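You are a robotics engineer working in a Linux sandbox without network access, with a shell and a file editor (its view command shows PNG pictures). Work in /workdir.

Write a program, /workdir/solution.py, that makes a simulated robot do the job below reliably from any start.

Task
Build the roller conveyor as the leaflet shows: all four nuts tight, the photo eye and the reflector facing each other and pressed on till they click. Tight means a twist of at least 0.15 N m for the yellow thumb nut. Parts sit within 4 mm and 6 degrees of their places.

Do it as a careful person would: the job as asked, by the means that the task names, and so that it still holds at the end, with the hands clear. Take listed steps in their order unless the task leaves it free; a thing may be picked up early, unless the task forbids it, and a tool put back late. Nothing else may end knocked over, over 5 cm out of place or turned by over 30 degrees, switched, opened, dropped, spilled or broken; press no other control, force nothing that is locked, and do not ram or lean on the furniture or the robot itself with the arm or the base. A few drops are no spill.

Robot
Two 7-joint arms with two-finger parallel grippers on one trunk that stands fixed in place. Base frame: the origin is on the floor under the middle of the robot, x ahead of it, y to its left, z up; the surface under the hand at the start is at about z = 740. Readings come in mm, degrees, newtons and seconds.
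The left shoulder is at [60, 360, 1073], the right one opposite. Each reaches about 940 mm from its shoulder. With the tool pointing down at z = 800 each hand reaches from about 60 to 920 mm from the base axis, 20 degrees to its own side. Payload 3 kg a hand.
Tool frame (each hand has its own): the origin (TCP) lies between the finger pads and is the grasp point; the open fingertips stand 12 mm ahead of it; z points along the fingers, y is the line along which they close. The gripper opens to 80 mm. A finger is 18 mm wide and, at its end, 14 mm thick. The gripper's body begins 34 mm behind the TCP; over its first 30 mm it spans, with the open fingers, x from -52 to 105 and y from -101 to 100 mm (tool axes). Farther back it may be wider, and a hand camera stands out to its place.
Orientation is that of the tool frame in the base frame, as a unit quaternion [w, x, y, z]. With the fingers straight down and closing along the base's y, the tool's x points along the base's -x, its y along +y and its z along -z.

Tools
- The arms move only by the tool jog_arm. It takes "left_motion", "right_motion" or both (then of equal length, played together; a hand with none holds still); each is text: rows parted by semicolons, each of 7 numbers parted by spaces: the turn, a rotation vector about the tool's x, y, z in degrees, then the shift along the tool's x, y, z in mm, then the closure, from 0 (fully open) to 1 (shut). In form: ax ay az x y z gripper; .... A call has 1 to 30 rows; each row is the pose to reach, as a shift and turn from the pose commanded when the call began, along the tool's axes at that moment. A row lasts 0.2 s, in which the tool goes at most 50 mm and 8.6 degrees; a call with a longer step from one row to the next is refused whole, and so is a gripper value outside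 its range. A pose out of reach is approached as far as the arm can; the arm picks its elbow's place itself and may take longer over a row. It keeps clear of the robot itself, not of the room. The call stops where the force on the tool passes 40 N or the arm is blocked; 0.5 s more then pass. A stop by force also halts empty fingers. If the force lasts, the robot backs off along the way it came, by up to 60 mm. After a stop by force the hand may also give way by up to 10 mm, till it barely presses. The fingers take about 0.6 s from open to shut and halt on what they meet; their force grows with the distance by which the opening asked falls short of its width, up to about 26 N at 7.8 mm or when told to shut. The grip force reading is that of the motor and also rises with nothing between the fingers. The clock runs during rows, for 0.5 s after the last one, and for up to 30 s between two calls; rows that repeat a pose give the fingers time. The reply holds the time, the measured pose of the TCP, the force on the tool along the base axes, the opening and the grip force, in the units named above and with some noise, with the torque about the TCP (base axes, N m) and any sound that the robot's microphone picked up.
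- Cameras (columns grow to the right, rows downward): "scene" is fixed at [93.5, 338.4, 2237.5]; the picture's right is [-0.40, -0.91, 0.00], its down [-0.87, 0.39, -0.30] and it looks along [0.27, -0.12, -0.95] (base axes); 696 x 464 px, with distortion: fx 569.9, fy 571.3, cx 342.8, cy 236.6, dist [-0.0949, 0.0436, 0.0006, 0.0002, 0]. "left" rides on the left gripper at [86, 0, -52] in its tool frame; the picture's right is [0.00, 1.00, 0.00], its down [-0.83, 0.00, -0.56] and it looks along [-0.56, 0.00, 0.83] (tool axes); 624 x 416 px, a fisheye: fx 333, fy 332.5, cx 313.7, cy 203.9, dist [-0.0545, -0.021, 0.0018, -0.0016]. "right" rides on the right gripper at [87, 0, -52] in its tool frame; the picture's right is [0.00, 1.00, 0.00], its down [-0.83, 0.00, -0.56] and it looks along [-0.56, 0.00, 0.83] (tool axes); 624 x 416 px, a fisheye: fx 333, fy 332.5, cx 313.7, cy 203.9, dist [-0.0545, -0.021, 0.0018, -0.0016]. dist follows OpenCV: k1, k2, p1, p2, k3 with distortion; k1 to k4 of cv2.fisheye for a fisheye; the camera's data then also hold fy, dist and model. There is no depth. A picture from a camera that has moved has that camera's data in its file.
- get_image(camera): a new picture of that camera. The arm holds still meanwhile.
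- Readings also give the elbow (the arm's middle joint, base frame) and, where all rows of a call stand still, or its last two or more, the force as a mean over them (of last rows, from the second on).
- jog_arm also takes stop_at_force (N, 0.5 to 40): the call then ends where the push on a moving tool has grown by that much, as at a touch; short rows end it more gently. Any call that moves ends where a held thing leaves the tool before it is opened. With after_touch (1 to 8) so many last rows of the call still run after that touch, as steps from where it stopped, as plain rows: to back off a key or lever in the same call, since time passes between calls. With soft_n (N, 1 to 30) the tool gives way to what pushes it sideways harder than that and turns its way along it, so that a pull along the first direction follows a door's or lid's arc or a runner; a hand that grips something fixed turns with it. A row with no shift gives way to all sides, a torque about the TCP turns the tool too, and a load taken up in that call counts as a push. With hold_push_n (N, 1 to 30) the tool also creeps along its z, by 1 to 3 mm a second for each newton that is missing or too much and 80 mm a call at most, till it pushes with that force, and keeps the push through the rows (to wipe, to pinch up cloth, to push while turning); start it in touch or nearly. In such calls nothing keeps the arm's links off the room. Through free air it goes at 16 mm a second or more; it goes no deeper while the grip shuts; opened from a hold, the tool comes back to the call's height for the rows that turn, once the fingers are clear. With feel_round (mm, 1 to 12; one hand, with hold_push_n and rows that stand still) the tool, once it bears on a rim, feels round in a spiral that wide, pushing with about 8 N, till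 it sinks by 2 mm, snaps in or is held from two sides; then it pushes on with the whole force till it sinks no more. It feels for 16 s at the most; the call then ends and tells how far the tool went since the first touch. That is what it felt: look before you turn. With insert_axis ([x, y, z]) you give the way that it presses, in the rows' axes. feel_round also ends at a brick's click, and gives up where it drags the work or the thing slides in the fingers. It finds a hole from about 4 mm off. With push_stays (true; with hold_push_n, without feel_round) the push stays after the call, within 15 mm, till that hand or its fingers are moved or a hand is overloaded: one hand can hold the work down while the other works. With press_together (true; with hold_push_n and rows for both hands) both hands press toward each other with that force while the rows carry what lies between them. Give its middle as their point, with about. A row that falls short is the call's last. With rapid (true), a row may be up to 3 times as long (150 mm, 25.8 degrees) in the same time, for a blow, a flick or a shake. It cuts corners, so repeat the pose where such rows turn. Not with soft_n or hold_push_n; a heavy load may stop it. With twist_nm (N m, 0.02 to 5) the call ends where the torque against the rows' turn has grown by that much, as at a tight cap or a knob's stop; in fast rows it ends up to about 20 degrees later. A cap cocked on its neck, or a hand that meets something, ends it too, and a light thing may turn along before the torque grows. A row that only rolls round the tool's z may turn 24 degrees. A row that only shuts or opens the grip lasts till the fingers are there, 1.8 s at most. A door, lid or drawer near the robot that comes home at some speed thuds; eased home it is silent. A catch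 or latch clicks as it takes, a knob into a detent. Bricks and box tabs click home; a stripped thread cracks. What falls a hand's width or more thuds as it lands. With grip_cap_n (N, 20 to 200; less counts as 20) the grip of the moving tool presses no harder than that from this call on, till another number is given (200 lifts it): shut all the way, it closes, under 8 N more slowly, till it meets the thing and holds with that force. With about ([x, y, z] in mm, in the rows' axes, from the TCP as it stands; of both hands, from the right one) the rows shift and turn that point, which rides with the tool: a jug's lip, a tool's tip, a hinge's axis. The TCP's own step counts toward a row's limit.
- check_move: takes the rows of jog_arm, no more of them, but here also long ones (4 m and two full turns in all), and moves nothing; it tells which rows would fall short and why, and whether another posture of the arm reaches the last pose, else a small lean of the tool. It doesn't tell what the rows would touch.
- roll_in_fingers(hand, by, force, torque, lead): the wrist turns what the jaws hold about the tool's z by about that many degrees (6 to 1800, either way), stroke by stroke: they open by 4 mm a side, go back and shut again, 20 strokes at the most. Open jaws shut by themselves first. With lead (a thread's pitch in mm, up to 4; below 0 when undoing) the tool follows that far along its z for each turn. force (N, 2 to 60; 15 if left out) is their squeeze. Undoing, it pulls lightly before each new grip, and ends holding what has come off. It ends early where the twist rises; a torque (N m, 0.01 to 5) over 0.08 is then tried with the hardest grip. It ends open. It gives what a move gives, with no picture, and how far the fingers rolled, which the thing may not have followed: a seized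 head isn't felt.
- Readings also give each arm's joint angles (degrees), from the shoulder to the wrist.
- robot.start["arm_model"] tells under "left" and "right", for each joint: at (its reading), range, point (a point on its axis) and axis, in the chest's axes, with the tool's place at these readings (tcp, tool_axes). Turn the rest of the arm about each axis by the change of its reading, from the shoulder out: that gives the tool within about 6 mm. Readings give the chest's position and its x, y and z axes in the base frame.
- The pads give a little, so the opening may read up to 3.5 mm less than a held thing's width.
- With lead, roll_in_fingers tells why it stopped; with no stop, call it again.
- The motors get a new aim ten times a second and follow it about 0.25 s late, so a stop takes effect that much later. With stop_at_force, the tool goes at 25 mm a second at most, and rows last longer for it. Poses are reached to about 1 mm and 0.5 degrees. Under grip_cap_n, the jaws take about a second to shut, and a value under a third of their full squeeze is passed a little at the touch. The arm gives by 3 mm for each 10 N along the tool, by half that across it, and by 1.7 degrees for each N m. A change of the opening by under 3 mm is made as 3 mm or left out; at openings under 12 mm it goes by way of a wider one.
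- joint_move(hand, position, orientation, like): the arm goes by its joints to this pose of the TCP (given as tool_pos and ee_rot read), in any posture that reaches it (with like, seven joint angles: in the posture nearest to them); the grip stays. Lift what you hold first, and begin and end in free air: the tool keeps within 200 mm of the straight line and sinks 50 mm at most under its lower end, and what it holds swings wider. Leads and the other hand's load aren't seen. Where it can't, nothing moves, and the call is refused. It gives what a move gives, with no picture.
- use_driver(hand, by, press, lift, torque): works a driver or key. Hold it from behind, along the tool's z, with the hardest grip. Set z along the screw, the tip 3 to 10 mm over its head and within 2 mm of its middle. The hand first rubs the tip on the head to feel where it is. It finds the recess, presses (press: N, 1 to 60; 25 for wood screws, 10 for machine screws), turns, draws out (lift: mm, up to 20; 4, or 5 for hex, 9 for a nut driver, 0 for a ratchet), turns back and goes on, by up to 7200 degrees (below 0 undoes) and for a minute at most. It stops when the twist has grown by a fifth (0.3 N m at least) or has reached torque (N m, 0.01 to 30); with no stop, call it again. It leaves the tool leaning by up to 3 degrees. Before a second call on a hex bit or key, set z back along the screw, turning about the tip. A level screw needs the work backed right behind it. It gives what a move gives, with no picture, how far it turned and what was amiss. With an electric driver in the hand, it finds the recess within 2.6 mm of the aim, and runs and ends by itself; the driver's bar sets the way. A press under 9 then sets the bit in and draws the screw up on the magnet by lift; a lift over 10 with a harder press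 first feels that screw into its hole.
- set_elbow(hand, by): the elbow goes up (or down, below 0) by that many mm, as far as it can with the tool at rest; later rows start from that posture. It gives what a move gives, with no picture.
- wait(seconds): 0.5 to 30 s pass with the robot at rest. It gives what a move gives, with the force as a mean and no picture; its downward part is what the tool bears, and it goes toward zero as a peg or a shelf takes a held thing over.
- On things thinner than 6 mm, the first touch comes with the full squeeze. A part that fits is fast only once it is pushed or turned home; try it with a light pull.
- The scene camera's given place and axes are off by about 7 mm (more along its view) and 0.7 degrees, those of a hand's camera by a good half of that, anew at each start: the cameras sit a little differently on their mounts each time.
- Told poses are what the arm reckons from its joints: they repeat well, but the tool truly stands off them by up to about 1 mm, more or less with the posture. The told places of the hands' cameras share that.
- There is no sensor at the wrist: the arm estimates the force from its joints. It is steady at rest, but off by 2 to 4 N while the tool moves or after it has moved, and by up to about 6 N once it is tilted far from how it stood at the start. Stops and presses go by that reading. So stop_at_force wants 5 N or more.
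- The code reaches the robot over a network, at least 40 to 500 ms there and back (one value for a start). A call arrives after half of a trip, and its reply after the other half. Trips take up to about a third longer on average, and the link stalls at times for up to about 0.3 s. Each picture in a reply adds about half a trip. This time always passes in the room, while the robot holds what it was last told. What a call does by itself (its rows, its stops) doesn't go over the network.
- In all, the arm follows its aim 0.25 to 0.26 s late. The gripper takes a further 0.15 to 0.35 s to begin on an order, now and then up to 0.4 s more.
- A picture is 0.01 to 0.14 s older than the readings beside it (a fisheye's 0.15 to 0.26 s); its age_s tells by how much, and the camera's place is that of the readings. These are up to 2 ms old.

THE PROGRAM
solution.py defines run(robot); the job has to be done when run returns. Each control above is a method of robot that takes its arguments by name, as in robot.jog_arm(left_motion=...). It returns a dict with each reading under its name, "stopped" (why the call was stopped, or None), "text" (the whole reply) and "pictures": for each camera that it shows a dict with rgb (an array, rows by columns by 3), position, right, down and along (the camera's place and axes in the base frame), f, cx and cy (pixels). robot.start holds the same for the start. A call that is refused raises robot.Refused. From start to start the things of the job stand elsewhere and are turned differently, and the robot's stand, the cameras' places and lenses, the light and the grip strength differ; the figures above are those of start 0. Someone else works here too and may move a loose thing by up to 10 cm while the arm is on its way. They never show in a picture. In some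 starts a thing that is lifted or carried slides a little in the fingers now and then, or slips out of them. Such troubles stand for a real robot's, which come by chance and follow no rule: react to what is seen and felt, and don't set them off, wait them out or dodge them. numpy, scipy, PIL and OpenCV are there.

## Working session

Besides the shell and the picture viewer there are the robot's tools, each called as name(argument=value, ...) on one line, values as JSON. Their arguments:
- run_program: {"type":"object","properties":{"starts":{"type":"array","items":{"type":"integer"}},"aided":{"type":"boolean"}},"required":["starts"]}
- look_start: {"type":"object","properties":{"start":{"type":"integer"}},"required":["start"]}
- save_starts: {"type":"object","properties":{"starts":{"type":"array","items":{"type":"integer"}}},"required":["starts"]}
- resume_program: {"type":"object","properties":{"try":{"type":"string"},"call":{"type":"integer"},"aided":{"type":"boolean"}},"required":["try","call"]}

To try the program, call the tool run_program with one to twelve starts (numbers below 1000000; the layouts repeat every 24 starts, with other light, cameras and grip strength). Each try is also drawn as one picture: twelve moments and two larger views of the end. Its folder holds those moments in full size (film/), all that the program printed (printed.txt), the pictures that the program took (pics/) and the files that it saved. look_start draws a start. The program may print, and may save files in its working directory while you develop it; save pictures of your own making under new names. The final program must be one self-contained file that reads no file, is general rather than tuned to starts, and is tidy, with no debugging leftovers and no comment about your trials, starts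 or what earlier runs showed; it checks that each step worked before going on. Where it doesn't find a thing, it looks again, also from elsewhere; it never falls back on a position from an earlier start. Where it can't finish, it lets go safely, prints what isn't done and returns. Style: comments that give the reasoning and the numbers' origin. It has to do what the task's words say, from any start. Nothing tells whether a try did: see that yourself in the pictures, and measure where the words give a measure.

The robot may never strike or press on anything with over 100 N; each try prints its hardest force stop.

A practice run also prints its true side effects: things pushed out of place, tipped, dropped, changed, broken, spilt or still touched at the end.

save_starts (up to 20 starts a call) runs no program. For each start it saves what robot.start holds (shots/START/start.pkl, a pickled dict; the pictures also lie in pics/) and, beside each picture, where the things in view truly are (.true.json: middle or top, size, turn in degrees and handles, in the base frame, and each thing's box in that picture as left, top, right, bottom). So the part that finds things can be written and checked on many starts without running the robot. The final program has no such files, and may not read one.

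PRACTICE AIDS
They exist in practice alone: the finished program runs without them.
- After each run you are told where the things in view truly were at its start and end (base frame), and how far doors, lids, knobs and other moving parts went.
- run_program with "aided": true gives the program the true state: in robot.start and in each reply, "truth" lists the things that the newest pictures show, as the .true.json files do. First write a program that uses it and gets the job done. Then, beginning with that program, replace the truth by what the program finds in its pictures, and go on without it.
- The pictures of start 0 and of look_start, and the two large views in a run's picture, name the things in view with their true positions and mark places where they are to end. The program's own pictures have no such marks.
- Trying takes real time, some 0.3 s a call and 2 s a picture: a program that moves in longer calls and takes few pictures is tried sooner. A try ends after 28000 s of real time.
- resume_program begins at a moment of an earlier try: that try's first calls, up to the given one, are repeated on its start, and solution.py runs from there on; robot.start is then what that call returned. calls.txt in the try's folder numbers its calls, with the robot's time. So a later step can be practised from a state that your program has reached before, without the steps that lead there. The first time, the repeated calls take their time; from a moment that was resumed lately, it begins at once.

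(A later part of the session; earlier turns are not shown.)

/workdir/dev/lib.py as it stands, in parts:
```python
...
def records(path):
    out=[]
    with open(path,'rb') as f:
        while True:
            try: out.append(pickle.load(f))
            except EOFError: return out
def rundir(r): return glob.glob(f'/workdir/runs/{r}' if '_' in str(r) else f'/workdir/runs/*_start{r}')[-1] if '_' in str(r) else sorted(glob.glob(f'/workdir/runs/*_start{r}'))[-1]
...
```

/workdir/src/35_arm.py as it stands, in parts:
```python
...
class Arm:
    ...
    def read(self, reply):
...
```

```bash
cd /workdir; cat src/45_shapes.py src/25_solids.py
```

```text
class Prism:
    """A convex piece of a part: its face planes, and sample points on its edges and faces."""

    def __init__(self, outline, low, high, colour, T=np.eye(4)):
        a = np.c_[outline, np.zeros(len(outline))]
        b = np.roll(a, -1, 0)
        side = np.cross(b - a, Z) / norm(b - a)[:, None]
        edges, faces = [], []           # (point, tangent, one face's normal, the other's), (point, normal)

        def steps(length, spacing):
            n = max(int(length / spacing), 1)
            return (np.arange(n) + 0.5) / n

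        marks = np.diff(np.r_[0, np.cumsum(norm(b - a))] // 3)      # about one edge point in 3 mm all round
        for i, n in enumerate(side):
            length = norm(b[i] - a[i])
            if high - low > 1:
                edges += [(a[i] + Z * (low + s * (high - low)), Z, side[i - 1], n) for s in steps(high - low, 3)]
                if length > 5 or (i % 3 == 0 and len(a) > 8):
                    faces += [(a[i] + t * (b[i] - a[i]) + Z * (low + s * (high - low)), n)
                              for s in steps(high - low, 5) for t in steps(length, 5)]
            for z, cap in ((low, -Z), (high, Z)) if marks[i] or high - low < 1 else ():
                edges += [(a[i] + t * (b[i] - a[i]) + z * Z, (b[i] - a[i]) / length, n, cap) for t in steps(length, 3)]
        corner, span = a.min(0), a.max(0) - a.min(0)
        for p in (corner + span * (s, t, 0) for s in steps(span[0], 4) for t in steps(span[1], 4)):
            if (((p - a) * side).sum(1) < -1).all():
                faces += [(p + low * Z, -Z), (p + high * Z, Z)]
        self.edges, self.faces = np.array(edges) @ T[:3, :3].T, np.array(faces).reshape(-1, 2, 3) @ T[:3, :3].T
        self.edges[:, 0] += T[:3, 3]
        self.faces[:, 0] += T[:3, 3]
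        self.normals = np.vstack([side, -Z, Z]) @ T[:3, :3].T
        self.offsets = np.r_[(side * a).sum(1), -low, high] + self.normals @ T[:3, 3]
        self.colour = colour
        middle, half = T @ pose(corner + span / 2 + Z * (low + high) / 2), (span + Z * (high - low)) / 2
        # Two crossed boxes cover a thick drum more closely than one.
        cuts = [(1, 0.71, 1), (0.71, 1, 1)] if len(a) > 8 and half[0] > 9 and half[2] > 2 else [(1, 1, 1)]
        self.boxes = Boxes((middle, half * cut) for cut in cuts if half.min() > 0.5)

    def hides(self, eye, points):
        room, rate = self.offsets - 0.02 - self.normals @ eye, (points - eye) @ self.normals.T + 1e-9
        t = room / rate
        enter, leave = np.where(rate < 0, t, 0).max(1), np.where(rate > 0, t, 9).min(1)
        return (enter < leave) & (enter < 0.999)


def block(xs, ys, zs, colour, bevel=0.0):
    corners = np.array([(xs[0], ys[0]), (xs[1], ys[0]), (xs[1], ys[1]), (xs[0], ys[1])], float)
    if bevel:
        corners = [c + bevel * unit(corners[(i + d) % 4] - c) for i, c in enumerate(corners) for d in (-1, 1)]
    return Prism(corners, *zs, colour)


def drum(radius, axis, span, colour, at=(0, 0, 0)):
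    angle = np.arange(30) * np.pi / 15
    R = np.eye(3) if axis is Z else rot(Y, 90)
    return Prism(radius * np.c_[np.cos(angle), np.sin(angle)], *span, colour, pose(at, R))


class Shape:
    """A part's form as prisms. Those thinner than a millimetre are marks on it, such as the mouth of a hole."""

    def __init__(self, *pieces):
        self.pieces = pieces
        self.boxes = sum((p.boxes for p in pieces), Boxes())
        self.edges = np.vstack([p.edges for p in pieces])
        self.faces = np.vstack([p.faces for p in pieces])
        self.edge_colour = np.concatenate([np.full(len(p.edges), p.colour) for p in pieces])
        self.face_colour = np.concatenate([np.full(len(p.faces), p.colour) for p in pieces])

    def open_to(self, view, T, points, screens):
        eye = apply(inv(T), view.eye)
        seen = view.sees(apply(T, points) + 0.8 * unit(view.eye - T[:3, 3]), screens)
        for piece in self.pieces:
            seen &= ~piece.hides(eye, points)
        return seen

    def outline(self, view, T, screens):
        """The edge points that show: place, outward direction in the picture, and the colour inside the rim."""
        p, tangent, one, other = self.edges.transpose(1, 0, 2)
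        toward = unit(apply(inv(T), view.eye) - p)
        a, b = (one * toward).sum(1), (other * toward).sum(1)
        rim = (a > 0) != (b > 0)
        crease = (np.minimum(a, b) > 0.25) & ((one * other).sum(1) < 0.5)
        keep = np.flatnonzero(rim | crease)
        keep = keep[self.open_to(view, T, p[keep], screens)]
        uv = view.project(apply(T, p[keep]))
        along = unit(view.project(apply(T, p[keep] + 0.1 * tangent[keep])) - uv)
        normal = along[:, ::-1] * (1, -1)
        outward = view.project(apply(T, p[keep] + 0.1 * (one + other)[keep])) - uv
        normal *= np.sign((normal * outward).sum(1) + 1e-12)[:, None]
        return p[keep], normal, self.edge_colour[keep] * rim[keep]

    def exposure(self, view, T, screens):
        """The share of the part's near side that the picture shows."""
        p, n = self.faces.transpose(1, 0, 2)
        facing = p[(unit(apply(inv(T), view.eye) - p) * n).sum(1) > 0.3]
        return self.open_to(view, T, facing, screens).mean()

    def likeness(self, views, T, screens=None, alone=False):
        """How well the part's colours show where it would be (0 to 1), and how many points of it are in view."""
        found, colours = [np.zeros(0)], [np.zeros(0, int)]
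        for view in views:
            p, n = self.faces.transpose(1, 0, 2)
            keep = np.flatnonzero(((unit(apply(inv(T), view.eye) - p) * n).sum(1) > 0.3) & (self.face_colour != ANY))
            keep = keep[self.open_to(view, T, p[keep], screens)]
            for colour in set(self.face_colour[keep]):
                mine = p[keep[self.face_colour[keep] == colour]]
                found.append(view.sample(view.tint[colour], view.project(apply(T, mine))[None])[0])
                colours.append(np.full(len(mine), colour))
            if alone:
                p, normal, colour = self.outline(view, T, screens)
                main = self.pieces[0].colour
                beyond = view.project(apply(T, p)) + normal * 3 * view.focal / norm(view.eye - T[:3, 3])
                if (colour == main).any():
                    found.append(1 - view.sample(view.tint[main], beyond[None, colour == main])[0])
                    colours.append(np.full(len(found[-1]), ANY))
        found, colours = np.concatenate(found), np.concatenate(colours)
        if not len(found):
            return 0.0, 0
        # Small patches of another colour, like the lens, tell a part's ends apart, so they count for more.
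        weight = 1 / np.sqrt(np.bincount(colours)[colours] + 5)
        return float(found @ weight / weight.sum()), len(found)


def fit(shape, T, views, doubt, axes=np.eye(3), screens=None):
    """Moves a shape from the pose T till its edges lie on those of the pictures.

    doubt is how far T may be off along and about `axes` (mm, degrees; 0 holds it fixed). Returns the
    pose and the share of edge points that found an edge, or (T, 0) if too little of it is in view."""
    doubt = np.array(doubt, float)
    free = np.flatnonzero(doubt)
    centre = pose(T[:3, 3], axes)
    dice = np.random.default_rng(0)

    def posed(x):
        change = np.zeros(6)
        change[free] = x * doubt[free]
        return centre @ nudge(change) @ inv(centre) @ T

    x, share = np.zeros(len(free)), 0.0
    for width in (1.0, 0.3, 0.0, 0.0):
        traces = [(view, *shape.outline(view, posed(x), screens)) for view in views]
        traces = [t for t in traces if len(t[1]) > 3]
        if sum(len(t[1]) for t in traces) < 12:
            return T, 0.0
        here, near = posed(x), [posed(x + 0.01 * e) for e in np.eye(len(x))]
        slopes = np.vstack([np.stack([((view.project(apply(N, p)) - view.project(apply(here, p))) * normal).sum(1)
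                                      for N in near], 1) for view, p, normal, _ in traces]) / 0.01
        reach = int(np.clip(2.5 * width * np.percentile(norm(slopes), 90), 4, 60))
        strength, evidence = (np.vstack(e) for e in zip(*(
            across_edges(view, view.project(apply(here, p)), normal, colour, reach) for view, p, normal, colour in traces)))
        rows = np.arange(len(slopes))
        if width:
            # A random search that narrows round its best guesses is not caught by a stray edge nearby.
            step, spread = np.zeros(len(x)), np.full(len(x), width)
            for _ in range(5):
                blur = max(0.25 * np.median(norm(slopes * spread)), 0.6)
                profile = ndimage.gaussian_filter1d(evidence, 2 * blur, axis=1) * np.sqrt(1 + blur * blur)
                tries = step + spread * dice.standard_normal((500, len(x)))
                at = np.clip(np.rint(2 * (tries @ slopes.T + reach)).astype(int), 0, 4 * reach)
                score = profile[rows, at].mean(1) - 0.004 * ((x + tries) ** 2).sum(1)
                best = tries[np.argsort(-score)[:20]]
                step, spread = best[:6].mean(0), 0.3 * spread + 0.8 * best.std(0)
        else:
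            offsets = np.arange(-2 * reach, 2 * reach + 1) / 2
            peak = np.clip((strength * np.exp(-offsets ** 2 / 8)).argmax(1), 3, len(offsets) - 4)
            hill = strength[rows[:, None], peak[:, None] + np.arange(-3, 4)]
            hill = np.maximum(hill - 0.5 * hill.max(1, keepdims=True), 1e-6)
            miss = offsets[peak] + hill @ np.arange(-3, 4) / 2 / hill.sum(1)
            sure, step = np.clip(evidence[rows, peak], 0, 1), np.zeros(len(x))
            for _ in range(6):
                # Neighbouring points err together, so each counts as if it were good to only 2 pixels.
                weight = sure / (1 + ((miss - slopes @ step) / 0.6) ** 2) / 4
                step = np.linalg.solve(slopes.T @ (weight[:, None] * slopes) + np.eye(len(x)), slopes.T @ (weight * miss) - x)
            share = float(((np.abs(miss - slopes @ step) < 1.2) & (sure > 0.2)).mean())
        x = x + step
    return posed(x), share


def across_edges(view, uv, normal, colours, reach):
    """On lines across the edge points, in half pixels: the picture's slope, and the evidence for this edge."""
    lines = uv[:, None] + np.arange(-2 * reach - 3, 2 * reach + 4)[:, None] / 2 * normal[:, None]
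    rgb = view.sample(view.smooth, lines)
    strength = norm(rgb[:, 4:-2] - rgb[:, 2:-4])
    evidence = strength / (strength + 0.05 * (norm(rgb[:, 3:-3]) + 60))
    for colour in set(colours) - {ANY}:
        mine = colours == colour
        tint = view.sample(view.tint[colour], lines[mine])
        evidence[mine] = 0.7 * evidence[mine] + 0.6 * (tint[:, :-6] - tint[:, 6:])
    return strength, evidence * view.inside(lines[:, 3:-3])
class Boxes:
    """A set of boxes, each a pose and three half sizes: what a hand may hit and what hides things."""

    def __init__(self, items=()):
        self.items = list(items)

    def __add__(self, other):
        return Boxes(self.items + other.items)

    @cached_property
    def arrays(self):
        return np.array([B for B, _ in self.items]).reshape(-1, 4, 4), np.array([h for _, h in self.items]).reshape(-1, 3)

    def moved(self, T):
        return Boxes((T @ B, half) for B, half in self.items)

    def near(self, point, reach):
        B, half = self.arrays
        outside = np.abs(np.einsum("kj,kji->ki", point - B[:, :3, 3], B[:, :3, :3])) - half
        return Boxes(item for item, d in zip(self.items, norm(np.maximum(outside, 0))) if d < reach)

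    def gap(self, points):
        """The distance from each point to the nearest box, below zero inside one."""
        nearest = np.full(points.shape[:-1], 1e3, np.float32)
        for B, half in self.items:
            d = np.abs((points - B[:3, 3]) @ B[:3, :3]) - half
            nearest = np.minimum(nearest, norm(np.maximum(d, 0)) + np.minimum(d.max(-1), 0))
        return nearest

    def clearance(self, poses, obstacles, enough=20.0):
        """How far these boxes keep from the obstacles at each of the poses, by separating axes."""
        least = np.full(len(poses), enough)
        if not len(poses):
            return least
        A, mine = self.arrays
        A = poses[:, None] @ A
        middle = A[..., :3, 3].mean((0, 1))
        for B, half in obstacles.near(middle, (norm(A[..., :3, 3] - middle) + norm(mine)).max() + enough).items:
            t = (A[..., :3, 3] - B[:3, 3]) @ B[:3, :3]
            n, m = np.nonzero(norm(np.maximum(np.abs(t) - half, 0)) - norm(mine) < least[:, None])
            R = A[n, m, :3, :3].transpose(0, 2, 1) @ B[:3, :3]
            axes = np.concatenate([np.broadcast_to(np.eye(3), R.shape), R] + [np.cross(e, R) for e in (X, Y, Z)], 1)
            apart = (np.abs(axes @ t[n, m, :, None]) - np.abs(axes @ R.transpose(0, 2, 1)) @ mine[m, :, None])[..., 0]
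            apart = (apart - np.abs(axes) @ half - 1e-3) / (norm(axes) + 1e-6)
            np.minimum.at(least, n, apart.max(1))
        return least

    def hide(self, eye, points, grow=0.0):
        """Whether the line of sight to each point passes through a box."""
        rays = (points - eye).reshape(-1, 3)
        directions, hidden = unit(rays), np.zeros(len(rays), bool)
        for B, half in self.items:
            middle, radius = B[:3, 3] - eye, norm(half + grow)
            toward = np.flatnonzero(directions @ middle > np.sqrt(norm(middle) ** 2 - radius ** 2)
                                    if norm(middle) > radius else ~hidden)
            if len(toward):
                start, step = -middle @ B[:3, :3], rays[toward] @ B[:3, :3] + 1e-9
                a, b = (-half - grow - start) / step, (half + grow - start) / step
                enter, leave = np.minimum(a, b).max(-1), np.maximum(a, b).min(-1)
                hidden[toward] |= (enter < leave) & (leave > 0) & (enter < 1)
        return hidden.reshape(points.shape[:-1])


def box(xs, ys, zs):
    spans = np.array([xs, ys, zs], float)
    return pose(spans.mean(1)), np.abs(spans[:, 1] - spans[:, 0]) / 2


def frame_boxes():
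    items = [box((-95.5, 95.5), (-178, 178), (-PLATE_LEVEL, 0.5))]
    for s in (-1, 1):
        items.append(box((46 * s, 58 * s), (-166, 166), (28.7, BAR_TOP)))
        items.append(box((79 * s, 91 * s), (POST_Y - 8, POST_Y + 8), (0, POST_TOP)))
        items += [box((49 * s, 55 * s), (y - 3, y + 3), (BAR_TOP, STUD_TOP)) for y in STUD_Y]
        items += [box((47 * s, 57 * s), (y - 5, y + 5), (0, 28.7)) for y in (-152, 0, 152)]
    return Boxes(items)


def leaflet_boxes(T):
    """The sheet, and behind it the prop that it leans on."""
    prop = Boxes([box((20, 195), (-211, 211), (0, 35)), box((110, 195), (-211, 211), (0, 205))])
    return Boxes([box((0, 3), (-211, 211), (0, 297))]).moved(T) + prop.moved(T @ pose(R=rot(Y, -LEAFLET_LEAN)))


def hand_boxes(opening):
    """The hand in its tool frame. The pads are exact; body, camera and wrist carry 2 to 5 mm of margin."""
    items = [box((-23, 23), (-103, 103), (-52, -32)), box((-34, 34), (-103, 103), (-107, -50)),
             box((-55, -20), (-20, 20), (-80, -39)), box((20, 111), (-18, 18), (-82, -41)),
             box((-48, 48), (-48, 48), (-215, -105))]
    for s in (-1, 1):
        y = opening / 2
        items += [box((-9, 9), (s * y, s * (y + 14)), (-7, 12)),
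                  box((-11, 11), (s * y, s * (y + 18)), (-13, -7)),
                  box((-11, 11), (s * y, s * (y + 27)), (-34, -13))]
    return Boxes(items)


def hand_screens(opening):
    """The fingers and the hand's body as its own camera sees them, a little enlarged."""
    items = [box((-25, 25), (-105, 105), (-110, -32))]
    for s in (-1, 1):
        y = opening / 2
        items += [box((-10.5, 10.5), (s * (y - 0.5), s * (y + 16)), (-9, 13.5)),
                  box((-12, 12), (s * (y + 4), s * (y + 23)), (-20, -7)),
                  box((-12, 12), (s * (y - 2), s * (y + 30)), (-34, -20))]
    return Boxes(items)
```

```bash
cd /workdir; cat dev/lib.py dev/trace.py dev/build.py dev/lg.py dev/d1.py dev/sub.py
```

```text
import glob,json,pickle,time,sys,re
for f in sorted(glob.glob('/workdir/src/[0-9]*.py')): exec(compile(open(f).read(),f,'exec'))
np.set_printoptions(suppress=True,precision=2,linewidth=170)
def picture(path):
    path=path[:-4] if path.endswith('.png') else path
    d=json.load(open(path+'.json')); d['rgb']=cv2.imread(path+'.png')[...,::-1].copy(); return d
def save(name,rgb,k=1):
    if rgb.dtype!=np.uint8: rgb=np.clip(rgb,0,255).astype(np.uint8)
    if k!=1: rgb=cv2.resize(rgb,None,fx=k,fy=k,interpolation=cv2.INTER_CUBIC)
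    cv2.imwrite('/workdir/view/'+name,rgb[...,::-1] if rgb.ndim==3 else rgb)
def tiles(ims,cols):
    ims=list(ims); h=max(i.shape[0] for i in ims); w=max(i.shape[1] for i in ims)
    ims=[np.pad(i,((0,h-i.shape[0]),(0,w-i.shape[1]))+((0,0),)*(i.ndim-2)) for i in ims]
    while len(ims)%cols: ims.append(np.zeros_like(ims[0]))
    return np.vstack([np.hstack(ims[i:i+cols]) for i in range(0,len(ims),cols)])
def label(im,s):
    im=np.ascontiguousarray(im); cv2.putText(im,str(s),(4,16),0,0.55,(255,255,0),2); return im
def six(T): return np.r_[T[:3,3],turn_vector(T[:3,:3])]
def start_truth(s):
    out=[]
    for c in ('scene','left','right'):
        for t in json.load(open(f'/workdir/shots/{s}/pics/000_{c}.true.json'))['things']:
            if not any(o['name']==t['name'] and o['centre']==t['centre'] for o in out): out.append(t)
    return out
def start(s): return pickle.load(open(f'/workdir/shots/{s}/start.pkl','rb'))
def tool_of(o,side):
    w,x,y,z=o[side+'_ee_rot']; return pose(o[side+'_tool_pos'],Rotation.from_quat([x,y,z,w]).as_matrix())
def survey(s):
    f=glob.glob(f'/workdir/runs/00[89]_start{s}/survey.pkl')
    if not f: return None
    out=[]; st=start(s)
    for side,o in pickle.load(open(f[0],'rb')):
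        v=View(o['pictures'][side]); v.side=side
        v.mount=inv(tool_of(st,side))@View(st['pictures'][side]).told
        v.tool=v.told@inv(v.mount)
        out.append(v)
    return out
def world(s):
    C=pickle.load(open('/workdir/dev/calib.pkl','rb')).get(s)
    if C is None: return None,None
    V=survey(s)
    for v in V:
        E,b=C[v.side]; v.T=shifted(v.told@E,b); v.tool=shifted(v.tool,b)
    for side,ks in (('left',(0,1)),('right',(8,9))):
        b=bench_shade([V[k] for k in ks],C['plate'])
        for v in V:
            if v.side==side: v.bench=b
    return V,C['plate']
DEBUG=False
def draw(v,shape,T,r=40,screens=None,size=300,gamma=.7):
    uv=v.project(T[:3,3]); d=norm(v.eye-T[:3,3]); k=size/2/(333*r/d)
    M=np.array([[-k,0,size/2+k*uv[0]],[0,-k,size/2+k*uv[1]]])
    im=cv2.warpAffine(v.rgb,M,(size,size),flags=cv2.INTER_CUBIC); im=(255*(im/255)**gamma).astype(np.uint8)
    if shape is None: return im
    p,n,c=shape.outline(v,T,screens)
    for q,cc in zip(v.project(apply(T,p))@M[:,:2].T+M[:,2],c): cv2.circle(im,(int(q[0]*4),int(q[1]*4)),4,(0,255,0) if cc else (255,0,255),-1,shift=2)
    return im
KINDS={k.name:k for k in PARTS+(TRAY,)}; KINDS.update(rail=RAIL,nut=NUT)
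def shot(path,s=0,state=None):
    side='left' if 'left' in path.split('/')[-1] else 'right'
    st=start(s); v=View(picture(path)); m=inv(tool_of(st,side))@View(st['pictures'][side]).told
    C=pickle.load(open(state or '/workdir/dev/state0.pkl','rb')); mount,b=C[side]
    v.tool=shifted(v.told@inv(m),b); v.T=v.tool@mount; v.bench=shot.bench[side]; return v
def records(path):
    out=[]
    with open(path,'rb') as f:
        while True:
            try: out.append(pickle.load(f))
            except EOFError: return out
def rundir(r): return glob.glob(f'/workdir/runs/{r}' if '_' in str(r) else f'/workdir/runs/*_start{r}')[-1] if '_' in str(r) else sorted(glob.glob(f'/workdir/runs/*_start{r}'))[-1]
class Run:
    def __init__(s,r):
        s.d=rundir(r); s.replies=records(s.d+'/replies.pkl'); s.meta={m['n']:m for m in records(s.d+'/views.pkl')}; s.snaps=records(s.d+'/snaps.pkl')
        s.start=s.replies[0][2]; s.Refused=KeyError
        for c in s.start['pictures']: s.start['pictures'][c]=picture(f'{s.d}/pics/000_{c}')
    def view(s,n):
        m=s.meta[n]; v=View(picture(sorted(glob.glob(s.d+'/pics/*.png'),key=lambda f:int(f.split('/')[-1].split('_')[0]))[3+list(s.meta).index(n)])); vars(v).update(m); return v
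    def builder(s,n):
        S=[x for x in s.snaps if x['n']<=n][-1]; B=Builder(s); site=B.site
        for k,v in S['site'].items(): setattr(site,k,Boxes(v) if k in ('frame','tall','walls') else v)
        def th(d): t=Thing(KINDS[d['kind']],d['T']); vars(t).update({k:v for k,v in d.items() if k!='kind'}); return t
        site.loose=[th(d) for d in S['loose']]; site.mounted=[th(d) for d in S['mounted']]; site.lost=[(KINDS[k],p) for k,p in S['lost']]
        for a,d in zip(B.arms,S['arms']): vars(a).update(d); a.load=None if d['load'] is None else site.loose[d['load']]
        B.n=S['n']; return B
    def truth(s,n): return s.replies[n][2].get('truth')


# ---- development tracing ----
import pickle, time, os, sys, traceback, io
np.set_printoptions(suppress=True, precision=1, linewidth=200)
cv2.setNumThreads(1)
KINDS = {k.name: k for k in PARTS + (TRAY,)}
class Tap:
    def __init__(s, robot):
        s.r, s.start, s.Refused, s.n, s.truth, s.t = robot, robot.start, robot.Refused, 0, {}, 0
        s.f = open('replies.pkl', 'wb'); s.keep('start', {}, robot.start)
    def keep(s, name, args, o):
        if isinstance(o, dict):
            s.t = o.get('t', s.t)
            o = dict(o, pictures={k: {a: b for a, b in v.items() if a != 'rgb'} for k, v in o['pictures'].items()})
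        pickle.dump((name, args, o), s.f); s.f.flush()
    def __getattr__(s, name):
        def call(**a):
            s.n += 1
            try: o = getattr(s.r, name)(**a)
            except s.Refused as e:
                log('REFUSED', name, e); s.keep(name, a, str(e)); raise
            s.keep(name, a, o)
            heard = [l for l in o['text'].split('\n') if l.startswith('heard')]
            if heard or (o['stopped'] and 'as much as was asked' not in o['stopped']): log('  !', name, (o['stopped'] or '')[:150], *heard)
            return o
        return call
TAP = None; B = None; LOG = None
def log(*a): print(f'[{TAP.n if TAP else 0} {TAP.t if TAP else 0:.0f}s]', *a, flush=True, file=LOG)
def six(T): return np.r_[T[:3, 3], turn_vector(T[:3, :3])]
def at(T): return '(%.0f,%.0f,%.0f)' % tuple(T[:3, 3])
def wrap_method(cls, name, before=None, after=None):
    f = getattr(cls, name)
    def g(*a, **k):
        c = before(*a, **k) if before else None
        r = f(*a, **k)
        if after: after(r, c, *a, **k)
        return r
    setattr(cls, name, g)
class Pick(pickle.Pickler):
    def persistent_id(s, o):
        return ('kind', o.name) if isinstance(o, Kind) else ('robot',) if isinstance(o, Tap) else None
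class Unpick(pickle.Unpickler):
    def persistent_load(s, i): return KINDS[i[1]] if i[0] == 'kind' else TAP
    def find_class(s, m, n): return globals()[n] if m in ('<run_path>', '__main__', 'builtins') and n in globals() else super().find_class(m, n)
def snapshot():
    site = B.site
    d = {k: (v.items if isinstance(v, Boxes) else v) for k, v in vars(site).items() if k not in ('loose', 'mounted', 'lost')}
    things = lambda ts: [dict(vars(t), kind=t.kind.name) for t in ts]
    arms = [{k: v for k, v in vars(a).items() if k not in ('robot', 'kin', 'reply', 'load')} | {'load': site.loose.index(a.load) if a.load in site.loose else None} for a in B.arms]
    with open('snaps.pkl', 'ab') as f:
        pickle.dump(dict(n=TAP.n, site=d, loose=things(site.loose), mounted=things(site.mounted), lost=[(k.name, p) for k, p in site.lost], arms=arms), f)
def keep_view(r, c, arm):
    r.n = TAP.n; r.side = arm.side
    with open('views.pkl', 'ab') as f: pickle.dump(dict(n=TAP.n, side=arm.side, T=r.T, tool=r.tool, opening=r.opening, bench=r.bench, grip=arm.grip if arm.load else None, load=arm.load and arm.load.kind.name), f)
wrap_method(Arm, 'look', after=keep_view)
def stock(r, c, self, *a):
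    for t in self.site.loose[c:]: log('  found', t.kind.name, at(t.T), '%.0f' % heading(level_frame(t.T)[:3, 0]), 'up', t.T[2, :3], '%.2f' % getattr(t, 'score', 0))
    log('  missing', {k.name: n for k, n in self.site.missing().items() if n}, 'cpu %.0f' % time.process_time())
wrap_method(Lookout, 'add_things', lambda self, *a: (snapshot(), len(self.site.loose))[1], stock)
wrap_method(Lookout, 'calibrate', after=lambda r, c, self, arm, side: log('calib', arm.side, six(inv(arm.told_mount) @ arm.mount), arm.bias, self.site.plate[:3, 3]))
wrap_method(Lookout, 'measure_bench', after=lambda r, c, self, v: log('bench', apply(inv(self.site.plate), self.site.bench[0][:3, 3]), self.site.bench[1]))
def refreshed(r, c, self, views, *a):
    for t, T in c:
        if t not in self.site.loose: log('  gone', t.kind.name, at(T))
        elif apart(t.T, T)[0] > 1.5 or apart(t.T, T)[1] > 2: log('  refit', t.kind.name, at(T), (t.T - T)[:3, 3], '%.1f' % apart(t.T, T)[1])
wrap_method(Lookout, 'refresh', lambda self, *a: [(t, t.T) for t in self.site.loose], refreshed)
wrap_method(Lookout, 'sight_load', lambda self, arm, v: arm.grip, lambda r, c, self, arm, v: log('  load' if r else '  LOAD UNSEEN', (arm.grip - c)[:3, 3], turn_vector(arm.grip[:3, :3] @ c[:3, :3].T)))
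wrap_method(Lookout, 'sight_frame', after=lambda r, c, self, v, o: r is o and log('  frame not registered'))
wrap_method(Lookout, 'sight_seat', after=lambda r, c, self, t, *a: log('  seat', t.kind.name, (r[0] - t.T)[:3, 3], turn_vector(r[0][:3, :3] @ t.T[:3, :3].T), '%.2f' % r[1]))
wrap_method(Builder, 'pick', lambda self, m: log('PICK', m.arm.side, m.thing.kind.name, at(m.thing.T), '->', at(m.target), 'lean %.0f cost %.1f cpu %.0f' % (lean(m.take), m.cost, time.process_time())))
wrap_method(Builder, 'push', lambda self, m: log('PUSH', m.arm.side, m.thing.kind.name, at(m.thing.T), m.stroke, 'lean %.0f cost %.1f cpu %.0f' % (lean(m.start), m.cost, time.process_time())))
def wrap_static(cls, name, after):
    f = getattr(cls, name)
    def g(*a, **k):
        r = f(*a, **k); after(r, *a, **k); return r
    setattr(cls, name, staticmethod(g))
wrap_static(Builder, 'insert', lambda r, arm, hand: log('  insert', r, (arm.T - hand)[:3, 3], 'F', arm.force, 'stop' if arm.reply['stopped'] else ''))
wrap_static(Builder, 'thread', lambda r, arm, hand: log('  thread', r, (arm.T - hand)[:3, 3], 'F', arm.force))
wrap_static(Builder, 'tighten', lambda r, arm: log('  tight', r, at(arm.T)))
wrap_method(Arm, 'twist', after=lambda r, c, self: log('  twist %.2f' % r, self.width, self.reply[self.side + '_grasp_force']))
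wrap_method(Builder, 'put_down', lambda self, arm, T: log('  put down at', at(T)))
_fill = Builder.fill
def fill(self, *a):
    try: _fill(self, *a)
    except GivenUp as e:
        log('GIVEN UP', e); FAILS.append(str(e))
        if len(FAILS) > 2: raise
FAILS = []; Builder.fill = fill
wrap_method(Builder, 'recover', lambda self: snapshot())
def run(robot):
    global TAP, B, LOG
    LOG = open('log.txt', 'w'); out, sys.stdout = sys.stdout, LOG
    TAP = Tap(robot); B = Builder(TAP)
    try:
        if MODE == 'survey':
            steps = B.lookout.take_bearings(); B.lookout.take_stock(); snapshot()
        else: B.build()
    except Exception: traceback.print_exc(file=sys.stdout)
    log('end cpu %.0f' % time.process_time())
    sys.stdout = out; L = open('log.txt').read().split('\n')
    print('mounted', len(B.site.mounted), 'setbacks', sum(l.startswith('Trying') for l in L), FAILS, '|', ' | '.join(l[:100] for l in L[-4:-1] if not l.startswith('[') or 'end cpu' in l))
import glob,sys
mode=sys.argv[1] if len(sys.argv)>1 else 'final'
s='\n\n'.join(open(f).read().strip('\n')+'\n' for f in sorted(glob.glob('/workdir/src/[0-9]*.py')))
if mode!='final':
    s="import os\nos.environ['OMP_NUM_THREADS']=os.environ['OPENBLAS_NUM_THREADS']='1'\n"+s+f"\nMODE={mode!r}\n"+open('/workdir/dev/trace.py').read()
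compile(s,'solution.py','exec')
open('/workdir/solution.py','w').write(s); print(len(s.split('\n')),'lines')
import sys,re,glob
# lg.py RUN FROM TO : compact log
d=sorted(glob.glob(f'/workdir/runs/*start{sys.argv[1]}'))[-1] if '_' not in sys.argv[1] else '/workdir/runs/'+sys.argv[1]
a,b=(int(x) for x in (sys.argv[2:4] or (0,99999))); n=0
for l in open(d+'/log.txt'):
    m=re.match(r'\[(\d+) \d+s\]',l)
    if m: n=int(m[1]); l=f'{n}'+l[m.end():]
    if not a<=n<=b or '  found' in l and n<140 or 'refit tray' in l or '! j' in l and 'heard' not in l: continue
    l=re.sub(r'stopped in row \d+ \(\w+ hand\): |; the commanded.*?(?=heard|$)|\(the readings.*|the \w+ arm was stopped: | cpu \d+','',l.rstrip())
    print(re.sub(r' +',' ',l).replace('[ ','[').replace('Trying again','RETRY')[:140])
exec(open('/workdir/dev/lib.py').read())
# replays the first stock-taking of runs and compares with the truth
def truth_all(R):
    out=[]
    for r in R.replies:
        if isinstance(r[2],dict):
            for t in r[2].get('truth') or []:
                if not any(o['name']==t['name'] and norm(np.subtract(o['centre'],t['centre']))<3 for o in out): out.append(t)
    return out
for r in sys.argv[1:]:
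    R=Run(r); S=R.snaps[0]; B=R.builder(S['n']); ns=[n for n in R.meta if n<=S['n']]
    first=[n for n in ns if R.meta[n]['bench'] is not None][-15:]
    V=[R.view(n) for n in first]; t0=time.time(); B.site.loose=[]; T,half=B.site.bench; B.lookout.add_things(V,T[:3,3],half); tr=truth_all(R); out=[]
    for t in B.site.loose:
        m=min((x for x in tr if t.kind.name in x['name'] or t.kind is TRAY and 'cradle' in x['name']),key=lambda x:norm(t.T[:2,3]-x['centre'][:2]),default=None)
        d=t.T[:3,3]-m['centre'] if m else np.full(3,99)
        if 50>np.abs(d).max()>1.8 and t.kind not in (EYE,TRAY) or np.abs(d).max()>50 and t.kind not in (REFLECTOR,TRAY) or t.score<0.7: out.append(f'{t.kind.name} {t.T[:3,3].round()} d{d.round(1)} s{t.score:.2f}')
    print(r,'%.0fs'%(time.time()-t0),{k.name:n for k,n in B.site.missing().items() if n},out,flush=True)
def sub(path,old,new,count=1):
    path=path if '/' in path else '/workdir/src/'+[f for f in __import__('os').listdir('/workdir/src') if f.startswith(path)][0]
    s=open(path).read(); assert old in s,(path,old); open(path,'w').write(s.replace(old,new,count))
```

```bash
cd /workdir; cat src/20_camera.py; ls runs | tail -30; du -sh runs; df -h /workdir | tail -1
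```

```text
class View:
    """A picture with its lens; T carries the camera's axes (right, down, along) into the base frame."""

    def __init__(self, picture):
        self.rgb = np.ascontiguousarray(picture["rgb"][..., :3])
        u, _, vt = np.linalg.svd(np.array([picture[k] for k in ("right", "down", "along")], float).T)
        self.told = pose(picture["position"], u @ vt)
        self.T = self.told.copy()
        self.focal = np.array([picture["f"], picture.get("fy", picture["f"])], float)
        self.centre = np.array([picture["cx"], picture["cy"]], float)
        self.dist = np.array(picture["dist"], float)
        self.size = np.array(self.rgb.shape[1::-1])
        self.tool, self.opening = np.eye(4), 80.0       # the hand's pose and opening tell what it hides
        self.bench = None

    @cached_property
    def tint(self):
        return tints(self.rgb, self.bench)

    @cached_property
    def smooth(self):
        return cv2.GaussianBlur(self.rgb.astype(np.float32), (0, 0), 0.6)

    @property
    def eye(self):
        return self.T[:3, 3]

    def bend(self, angle):
        k, a2 = self.dist, angle * angle
        return 1 + a2 * (k[0] + a2 * (k[1] + a2 * (k[2] + a2 * k[3])))

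    def project(self, points, T=None):
        T = self.T if T is None else T
        q = (np.asarray(points, float) - T[:3, 3]) @ T[:3, :3]
        r = np.maximum(np.hypot(q[..., 0], q[..., 1]), 1e-9)
        angle = np.arctan2(r, q[..., 2])
        inside = np.minimum(angle, 1.2)             # the lens polynomial folds back farther out
        scale = (inside * self.bend(inside) + angle - inside) / r
        return q[..., :2] * scale[..., None] * self.focal + self.centre

    def rays(self, uv):
        d = (np.asarray(uv, float) - self.centre) / self.focal
        r = np.maximum(norm(d), 1e-9)
        angle = r
        for _ in range(12):
            angle = r / self.bend(np.minimum(angle, 1.2))
        q = np.concatenate([d * (np.sin(angle) / r)[..., None], np.cos(angle)[..., None]], -1)
        return q @ self.T[:3, :3].T

    def on_level(self, uv, z):
        d = self.rays(uv)
        return self.eye + d * ((z - self.eye[2]) / np.minimum(d[..., 2], -1e-6))[..., None]

    def inside(self, uv, margin=3):
        """Within the picture and within the lens's bright circle, which ends at about 0.98 rad."""
        return ((uv >= margin) & (uv <= self.size - 1 - margin)).all(-1) & (norm((uv - self.centre) / self.focal) < 0.93)

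    def sees(self, points, screens=None):
        """Whether each point is in the picture, and behind neither the hand nor one of the boxes `screens`."""
        seen = self.inside(self.project(points))
        screens = hand_screens(self.opening).moved(self.tool) + (screens or Boxes())
        seen[seen] = ~screens.hide(self.eye, points[seen])
        return seen

    def sample(self, image, uv, smooth=cv2.INTER_LINEAR):
        flat = uv.astype(np.float32).reshape(-1, uv.shape[-2], 2)
        out = cv2.remap(image, flat[..., 0], flat[..., 1], smooth, borderMode=cv2.BORDER_CONSTANT)
        return out.reshape(uv.shape[:-1] + image.shape[2:])


def sheet(T, xs, ys):
    """The points (x, y, 0) of the frame T as a raster: rows go with x, columns with y."""
    return T[:3, 3] + np.asarray(xs)[:, None, None] * T[:3, 0] + np.asarray(ys)[None, :, None] * T[:3, 1]


ANY, BENCH_BLUE, BLUE, GREY, WHITE, BLACK, YELLOW, RED, ORANGE, WOOD = range(10)


def shades(rgb):
    """Log red over green, log blue over green and log green: the first two don't change with the light."""
    r, g, b = np.log(cv2.GaussianBlur(rgb.astype(np.float32), (0, 0), 0.7) + 1).transpose(2, 0, 1)
    return np.stack([r - g, b - g, g], -1)


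def bench_shade(views, plate):
    """How the bench looks to one camera: the median over the open ground at both ends of the plate."""
    ground = sheet(shifted(plate, -PLATE_LEVEL * Z), np.arange(-240, 90, 6.0), np.r_[-480:-200:6.0, 200:480:6.0])
    found = [v.sample(shades(v.rgb), v.project(ground))[v.sees(ground)] for v in views]
    return np.median(np.vstack(found), 0)


def tints(rgb, bench):
    """For each pixel, how much it looks like each of the colours above, from 0 to 1.

    The bench is the reference for the camera's colour cast and exposure. The bounds lie midway
    between the colours that the parts show against it; a grey is 0.19 redder and 0.18 less blue."""
    shade = shades(rgb) - bench.astype(np.float32)
    on_bench = (np.abs(shade[..., :2]) < 0.07).all(-1) & (shade[..., 2] > -1.2)
    light = shade[..., 2] - (np.median(shade[on_bench, 2]) if on_bench.sum() > 3000 else 0)
    redness = shade[..., 0] - 0.19
    warmth = redness - shade[..., 1] - 0.18
    hue = redness / np.maximum(warmth, 0.2)

    def above(value, bound, blur):
        return np.clip(0.5 + (value - bound) / blur, 0, 1)

    plain = above(warmth, -0.18, 0.16) * above(-warmth, -0.3, 0.2)
    warm = above(warmth, 0.45, 0.3)
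    amber = above(hue, 0.25, 0.1) * above(-hue, -0.68, 0.15)
    return [0 * light, above(-warmth, 0.18, 0.16) * above(warmth, -0.68, 0.25), above(-warmth, 0.68, 0.25),
            plain * above(light, -0.55, 0.3) * above(-light, -0.68, 0.2), plain * above(light, 0.35, 0.3),
            plain * above(-light, 0.1, 0.4), warm * above(-hue, -0.25, 0.1), warm * above(hue, 0.68, 0.15),
            amber * above(redness, 0.52, 0.12), amber * warm * above(-redness, -0.52, 0.12)]
018_start0
019_start0
020_start25
020_start26
020_start27
020_start28
020_start29
020_start30
020_start31
020_start32
020_start33
020_start34
020_start35
020_start36
021_start0
022_start0
023_start0
024_start0
025_start37
025_start38
025_start39
025_start40
025_start41
025_start42
025_start43
025_start44
025_start45
025_start46
025_start47
025_start48
2.8G	runs
/dev/vda        252G  4.3G   77G   6% /
```

```bash
cd /workdir; python dev/lg.py 43 2>/dev/null | grep -v "seat \|load \|insert True\|refit" | head -90
```

```text
21 calib left [-3.9 5.6 -1.5 0. -0.1 -0.2] [0. 0. -0.3] [665.5 -44.3 751.3]
48 calib right [1.3 1.9 2. 0.1 -0. -0.2] [0.9 0.4 -1.9] [665.5 -44.3 751.3]
58 bench [71. 4. -11.3] [347. 598. 0.]
115 missing {}
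115 PICK left blue roller (668,299,759) -> (665,-84,802) lean 0 cost 0.8
143 PICK right grey roller (606,-495,751) -> (456,91,751) lean 0 cost 0.0
156 put down at (456,91,751)
169 PICK right blue roller (623,-546,751) -> (830,-359,751) lean 45 cost 4.7
182 put down at (830,-359,751)
195 PICK right blue roller (830,-359,751) -> (665,-160,802) lean 0 cost 0.0
225 PICK right grey roller (455,92,751) -> (665,-46,802) lean 0 cost 0.4
249 PICK right grey roller (471,207,751) -> (665,-122,802) lean 0 cost 0.5
274 PICK left grey roller (552,440,751) -> (665,-8,802) lean 0 cost 0.5
302 PICK right grey roller (442,-389,751) -> (666,30,802) lean 0 cost 0.8
334 PICK right grey roller (711,-307,759) -> (666,68,802) lean 8 cost 2.8
357 PUSH left grey roller (701,163,751) [52.9 2.3 0. ] lean 10 cost 3.2
374 PICK left grey roller (752,164,751) -> (666,106,802) lean 0 cost 2.0
402 PICK left guide rail (441,-116,748) -> (717,-27,818) lean 0 cost 0.3
431 PUSH left guide rail (530,-19,748) [-39. -0.2 0. ] lean 14 cost 1.7
445 PICK left guide rail (495,-22,748) -> (613,-27,818) lean 0 cost 0.3
468 PICK left thumb nut (795,207,748) -> (718,87,834) lean 0 cost 0.0
488 thread True [0.7 -0. 5.9] F [0.9 0.5 1.9]
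491 ! roll_in_fingers the twist at the wrist rose to the torque asked for
502 twist 0.42 24.0 40.6
511 twist 0.27 38.1 0.0
512 ! roll_in_fingers the twist at the wrist rose to the torque asked for
523 twist 0.27 24.0 41.3
532 twist -0.01 38.1 0.1
532 tight True (718,86,841)
537 PICK left thumb nut (509,316,748) -> (485,-44,748) lean 0 cost 0.0
549 put down at (485,-44,748)
561 PICK right thumb nut (486,-44,748) -> (717,-141,834) lean 0 cost 0.0
583 thread True [2. -1.4 5.5] F [2.1 -3.1 -0.8]
586 ! roll_in_fingers the twist at the wrist rose to the torque asked for
597 twist -0.08 23.8 41.0
606 twist -0.11 37.8 0.1
607 ! roll_in_fingers the twist at the wrist rose to the torque asked for
618 twist -0.21 24.0 40.8
627 twist -0.15 37.8 0.1
628 ! roll_in_fingers the twist at the wrist rose to the torque asked for
639 twist -0.04 23.8 41.3
648 twist -0.06 37.8 0.0
649 ! roll_in_fingers the twist at the wrist rose to the torque asked for
660 twist -0.17 23.8 41.5
669 twist -0.20 37.8 0.1
670 ! roll_in_fingers the twist at the wrist rose to the torque asked for
681 twist -0.01 23.8 40.4
690 twist -0.10 37.8 0.0
691 ! roll_in_fingers the twist at the wrist rose to the torque asked for
702 twist -0.02 23.8 41.0
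711 twist -0.12 37.8 0.1
711 tight False (718,-141,842)
716 GIVEN UP a nut does not get tight
716 PICK left thumb nut (459,298,748) -> (614,87,834) lean 0 cost 0.2
738 thread True [1. 0.2 6. ] F [1.5 1.2 1.2]
741 ! roll_in_fingers the twist at the wrist rose to the torque asked for
752 twist 0.22 24.0 40.8
761 twist 0.10 40.0 0.0
762 ! roll_in_fingers the twist at the wrist rose to the torque asked for
773 twist 0.18 24.0 41.0
782 twist 0.03 38.1 0.1
783 ! roll_in_fingers the twist at the wrist rose to the torque asked for
794 twist 0.39 24.2 40.9
803 twist 0.11 38.1 0.1
803 tight True (613,86,842)
808 GIVEN UP no thumb nut can be reached
808 PICK right end stop (533,-268,764) -> (665,-194,812) lean 0 cost 0.3
833 PICK right reflector (502,-465,752) -> (485,-44,752) lean 0 cost 5.1
844 put down at (485,-44,752)
857 PICK right reflector (485,-44,752) -> (750,-84,837) lean 30 cost 4.5
875 frame not registered
879 insert False [0.5 0.1 7.3] F [2.7 -2. -2.2] stop
883 frame not registered
888 insert False [0.4 -0.2 6.8] F [1.3 -1.8 -3.1] stop
892 frame not registered
896 insert False [0.1 -0.1 7.1] F [-0.5 -1.3 -2.4] stop
900 frame not registered
908 ! jog_arm heard: snap
913 PICK right photo eye (601,-357,752) -> (580,-84,837) lean 30 cost 4.8
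933 frame not registered
937 ! jog_arm the force on the tool changed by as much as was askedheard: snap
945 end
```

```bash
cd /workdir; cat > dev/q.py <<'EOF'
exec(open('/workdir/dev/lib.py').read())
for s in (37,38,41,42,43,44,46,48):
    R=records(rundir(s)+'/replies.pkl'); k=0
    for i,(n,a,o) in enumerate(R):
        if n=='jog_arm' and a.get('hold_push_n')==4:
            side='left' if 'left_motion' in a else 'right'
            z=lambda j:R[j][2][side+'_tool_pos'][2]
            nx=next((j for j in range(i+2,min(i+6,len(R))) if R[j][0]=='roll_in_fingers'),None)
            print(s,i,side[0],'z %.1f'%z(i-1),'stop' if R[i-1][2]['stopped'] else '----','dz turn %.1f pull %.1f'%(z(i)-z(i-1),z(i+1)-z(i)),'Fz %.1f %.1f %.1f'%tuple(R[j][2][side+'_ft_force'][2] for j in (i-1,i,i+1)),'caught' if R[i+1][2]['stopped'] else 'NO',(R[i][2]['stopped'] or '')[:30], 'w',R[i+1][2][side+'_width'])
            k+=1
            if k>6: break
EOF
python dev/q.py
```

```text
37 498 l z 847.9 stop dz turn -1.8 pull 0.0 Fz 0.6 4.6 -0.1 caught  w 24.1
37 656 r z 848.8 stop dz turn -0.2 pull 0.0 Fz -1.4 5.1 -1.9 NO  w 24.9
37 711 l z 859.4 stop dz turn -0.3 pull 1.7 Fz 2.5 3.2 -0.2 NO  w 24.9
37 726 l z 859.2 stop dz turn -0.2 pull 2.3 Fz 3.9 4.0 0.9 NO  w 24.9
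37 734 l z 859.1 stop dz turn -0.3 pull 2.8 Fz 1.8 2.7 0.5 NO  w 24.9
37 749 l z 858.7 stop dz turn -0.2 pull 2.8 Fz 4.4 3.1 0.4 NO  w 24.9
37 764 l z 858.6 stop dz turn -0.1 pull 4.0 Fz 3.7 0.7 -0.2 NO  w 24.9
38 410 l z 847.3 stop dz turn -0.4 pull 0.0 Fz 0.7 6.3 -2.4 NO  w 24.1
38 466 l z 860.5 stop dz turn -0.1 pull 2.8 Fz 2.8 3.0 -1.0 NO  w 24.1
38 481 l z 860.6 stop dz turn -0.4 pull 2.5 Fz 4.4 3.7 0.5 NO  w 24.1
38 496 l z 860.3 stop dz turn -0.4 pull 3.2 Fz 4.5 2.9 -1.7 NO  w 24.1
38 511 l z 859.9 stop dz turn -0.2 pull 1.9 Fz 4.4 6.9 0.1 NO  w 24.1
38 520 l z 860.0 stop dz turn -0.6 pull 2.0 Fz 4.7 1.6 -1.6 NO  w 24.1
38 568 l z 859.8 stop dz turn -0.1 pull 2.1 Fz 4.5 4.9 0.0 NO  w 24.9
41 425 l z 847.3 stop dz turn -0.4 pull 0.0 Fz -2.5 5.4 1.8 caught  w 24.1
41 581 r z 848.8 stop dz turn -0.3 pull 0.1 Fz 1.0 2.7 0.0 caught  w 23.9
41 734 r z 848.7 stop dz turn -0.3 pull 0.0 Fz 1.3 3.6 1.1 caught  w 25.0
42 444 l z 848.0 stop dz turn -0.2 pull 0.0 Fz -0.8 2.0 -1.1 caught  w 24.1
42 580 r z 848.5 stop dz turn -0.6 pull 0.0 Fz 1.2 3.6 1.4 caught  w 24.1
42 734 l z 848.0 stop dz turn -0.3 pull 0.0 Fz -1.0 5.1 -3.6 NO  w 24.1
42 783 l z 860.6 stop dz turn -0.4 pull 1.7 Fz -0.8 3.4 -2.1 NO  w 24.1
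42 850 r z 863.1 stop dz turn 0.0 pull 1.9 Fz 4.0 3.8 0.0 NO  w 23.9
42 858 r z 863.1 stop dz turn -0.1 pull 1.8 Fz 1.2 5.4 1.4 NO  w 23.9
42 871 r z 862.8 stop dz turn -0.1 pull 2.3 Fz 4.2 4.9 0.3 NO  w 23.9
43 487 l z 847.4 stop dz turn -0.3 pull 0.0 Fz 1.2 3.8 1.9 caught  w 24.0
43 582 r z 850.9 stop dz turn -2.0 pull 0.0 Fz -1.3 2.7 -0.8 caught  w 24.0
43 737 l z 847.3 stop dz turn -0.3 pull 0.0 Fz 0.6 1.4 1.2 caught  w 24.9
44 466 r z 848.9 stop dz turn -0.2 pull 0.0 Fz 0.8 4.8 -2.6 NO  w 23.9
44 519 l z 860.6 stop dz turn -0.3 pull 2.3 Fz 2.1 4.4 -1.9 NO  w 24.2
44 588 r z 863.9 ---- dz turn -0.1 pull 1.9 Fz 35.2 4.6 0.3 NO  w 23.9
44 596 r z 863.9 stop dz turn 0.0 pull 2.6 Fz 0.8 1.4 -1.0 NO  w 23.9
44 611 r z 863.6 ---- dz turn 0.1 pull 3.2 Fz 37.0 2.8 0.2 NO  w 23.9
44 662 r z 863.7 ---- dz turn 0.1 pull 2.3 Fz 39.4 4.2 1.1 NO  w 23.9
44 677 r z 863.4 stop dz turn 0.1 pull 3.3 Fz 5.2 3.1 1.2 NO  w 23.9
46 511 l z 846.7 stop dz turn -0.3 pull 0.0 Fz -1.3 3.5 -4.5 NO  w 25.1
46 565 r z 863.1 ---- dz turn -0.3 pull 0.9 Fz 30.8 5.1 -0.6 NO  w 24.4
46 580 r z 862.6 ---- dz turn 0.2 pull 0.7 Fz 34.9 5.2 -1.4 NO  w 24.3
46 595 r z 862.7 ---- dz turn -0.1 pull 0.5 Fz 35.9 2.2 -1.6 NO  w 24.3
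46 610 r z 862.3 ---- dz turn 0.2 pull 0.8 Fz 34.3 4.0 -0.1 NO  w 24.3
46 625 r z 862.4 ---- dz turn -0.1 pull 0.8 Fz 36.3 2.8 -0.7 NO  w 24.3
46 640 r z 862.2 ---- dz turn -0.2 pull 1.0 Fz 34.4 4.4 -0.3 NO  w 24.1
48 446 r z 847.8 stop dz turn 0.0 pull 0.0 Fz 0.6 2.7 -2.6 NO  w 24.1
48 499 l z 860.1 stop dz turn -0.5 pull 2.2 Fz 1.4 5.0 -1.2 NO  w 25.2
48 508 l z 859.6 stop dz turn -0.2 pull 1.0 Fz -1.3 5.0 -1.6 NO  w 25.2
48 593 l z 859.8 stop dz turn -0.1 pull 2.2 Fz 2.6 5.1 -2.2 NO  w 24.1
48 647 r z 862.9 stop dz turn 0.0 pull 0.5 Fz 1.2 6.3 -0.2 NO  w 24.8
48 662 r z 862.8 ---- dz turn 0.0 pull 0.1 Fz 35.3 2.9 -1.5 NO  w 24.1
48 677 r z 862.7 ---- dz turn -0.1 pull 1.5 Fz 36.2 1.9 -2.3 NO  w 24.1
```

```bash
cd /workdir; cat > dev/q.py <<'EOF'
exec(open('/workdir/dev/lib.py').read())
for s in range(37,49):
    R=records(rundir(s)+'/replies.pkl'); k=0
    for i,(n,a,o) in enumerate(R):
        if isinstance(o,dict) and ('left the tool' in (o['stopped'] or '') or 'thud' in o['text'] or 'leaves' in (o['stopped'] or '')):
            side=a.get('hand') or ('left' if 'left_motion' in a else 'right')
            p=R[i-1][2]
            if not isinstance(p,dict): p=R[i-2][2]
            print(s,i,n[:5],side[0],np.round(p[side+'_tool_pos']),np.round(o[side+'_tool_pos']),'w %.0f>%.0f'%(p[side+'_width'],o[side+'_width']),(o['stopped'] or '')[:70],[l for l in o['text'].split('\n') if l.startswith('heard')])
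            k+=1
            if k>3: break
EOF
python dev/q.py
```

```text
37 659 jog_a r [718. -92. 858.] [719. -92. 868.] w 24>0 stopped in row 4 (right hand): the held thing left the tool; the comma []
38 2875 jog_a l [666. -43. 847.] [667. -44. 880.] w 24>0 stopped in row 11 (left hand): the held thing left the tool; the comma []
38 3044 jog_a l [435. 130. 793.] [435. 130. 771.] w 24>0 stopped in row 9 (left hand): the held thing left the tool; the comman []
38 3217 jog_a r [ 750. -201.  776.] [ 749. -201.  861.] w 24>0 stopped in row 3 (right hand): the held thing left the tool; the comma ['heard: thud']
38 5306 joint l [526. 309. 860.] [553. 233. 884.] w 24>0 stopped (left hand): the held thing left the tool; the commanded pose  ['heard: thud']
39 585 jog_a r [717. -92. 852.] [718. -92. 872.] w 24>0 stopped in row 5 (right hand): the held thing left the tool; the comma []
40 397 jog_a l [424.  -6. 776.] [425.  -6. 859.] w 13>0 stopped in row 3 (left hand): the held thing left the tool; the comman []
40 861 jog_a l [561.  86. 854.] [562.  86. 872.] w 24>0 stopped in row 6 (left hand): the held thing left the tool; the comman []
41 257 jog_a l [709. 225. 776.] [709. 225. 854.] w 21>0 stopped in row 4 (left hand): the held thing left the tool; the comman []
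42 737 jog_a l [661.  86. 851.] [662.  86. 873.] w 24>0 stopped in row 6 (left hand): the held thing left the tool; the comman []
42 2519 jog_a l [ 662. -142.  850.] [ 662. -143.  875.] w 24>0 stopped in row 7 (left hand): the held thing left the tool; the comman []
44 469 jog_a r [615.  86. 854.] [618.  86. 873.] w 24>0 stopped in row 5 (right hand): the held thing left the tool; the comma []
44 2340 jog_a l [ 616. -142.  854.] [ 616. -143.  875.] w 24>0 stopped in row 5 (left hand): the held thing left the tool; the comman []
46 514 jog_a l [666. 136. 853.] [668. 137. 869.] w 24>0 stopped in row 5 (left hand): the held thing left the tool; the comman []
46 3160 jog_a r [666. -92. 849.] [667. -92. 873.] w 24>0 stopped in row 5 (right hand): the held thing left the tool; the comma []
46 5926 jog_a r [562. 136. 848.] [563. 136. 873.] w 24>0 stopped in row 6 (right hand): the held thing left the tool; the comma []
47 122 jog_a r [ 669. -415.  777.] [ 668. -414.  860.] w 21>0 stopped in row 3 (right hand): the held thing left the tool; the comma []
47 964 jog_a l [616. 185. 849.] [618. 183. 874.] w 25>0 stopped in row 7 (left hand): the held thing left the tool; the comman []
48 449 jog_a r [617. 185. 848.] [619. 185. 878.] w 24>0 stopped in row 8 (right hand): the held thing left the tool; the comma []
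48 1038 jog_a r [386. 130. 861.] [386. 129. 803.] w 25>0 stopped in row 3 (right hand): the held thing left the tool; the comma []
48 2317 joint r [559. 104. 902.] [ 708. -179.  901.] w 24>0 stopped (right hand): the held thing left the tool; the commanded pose ['heard: thud']
```

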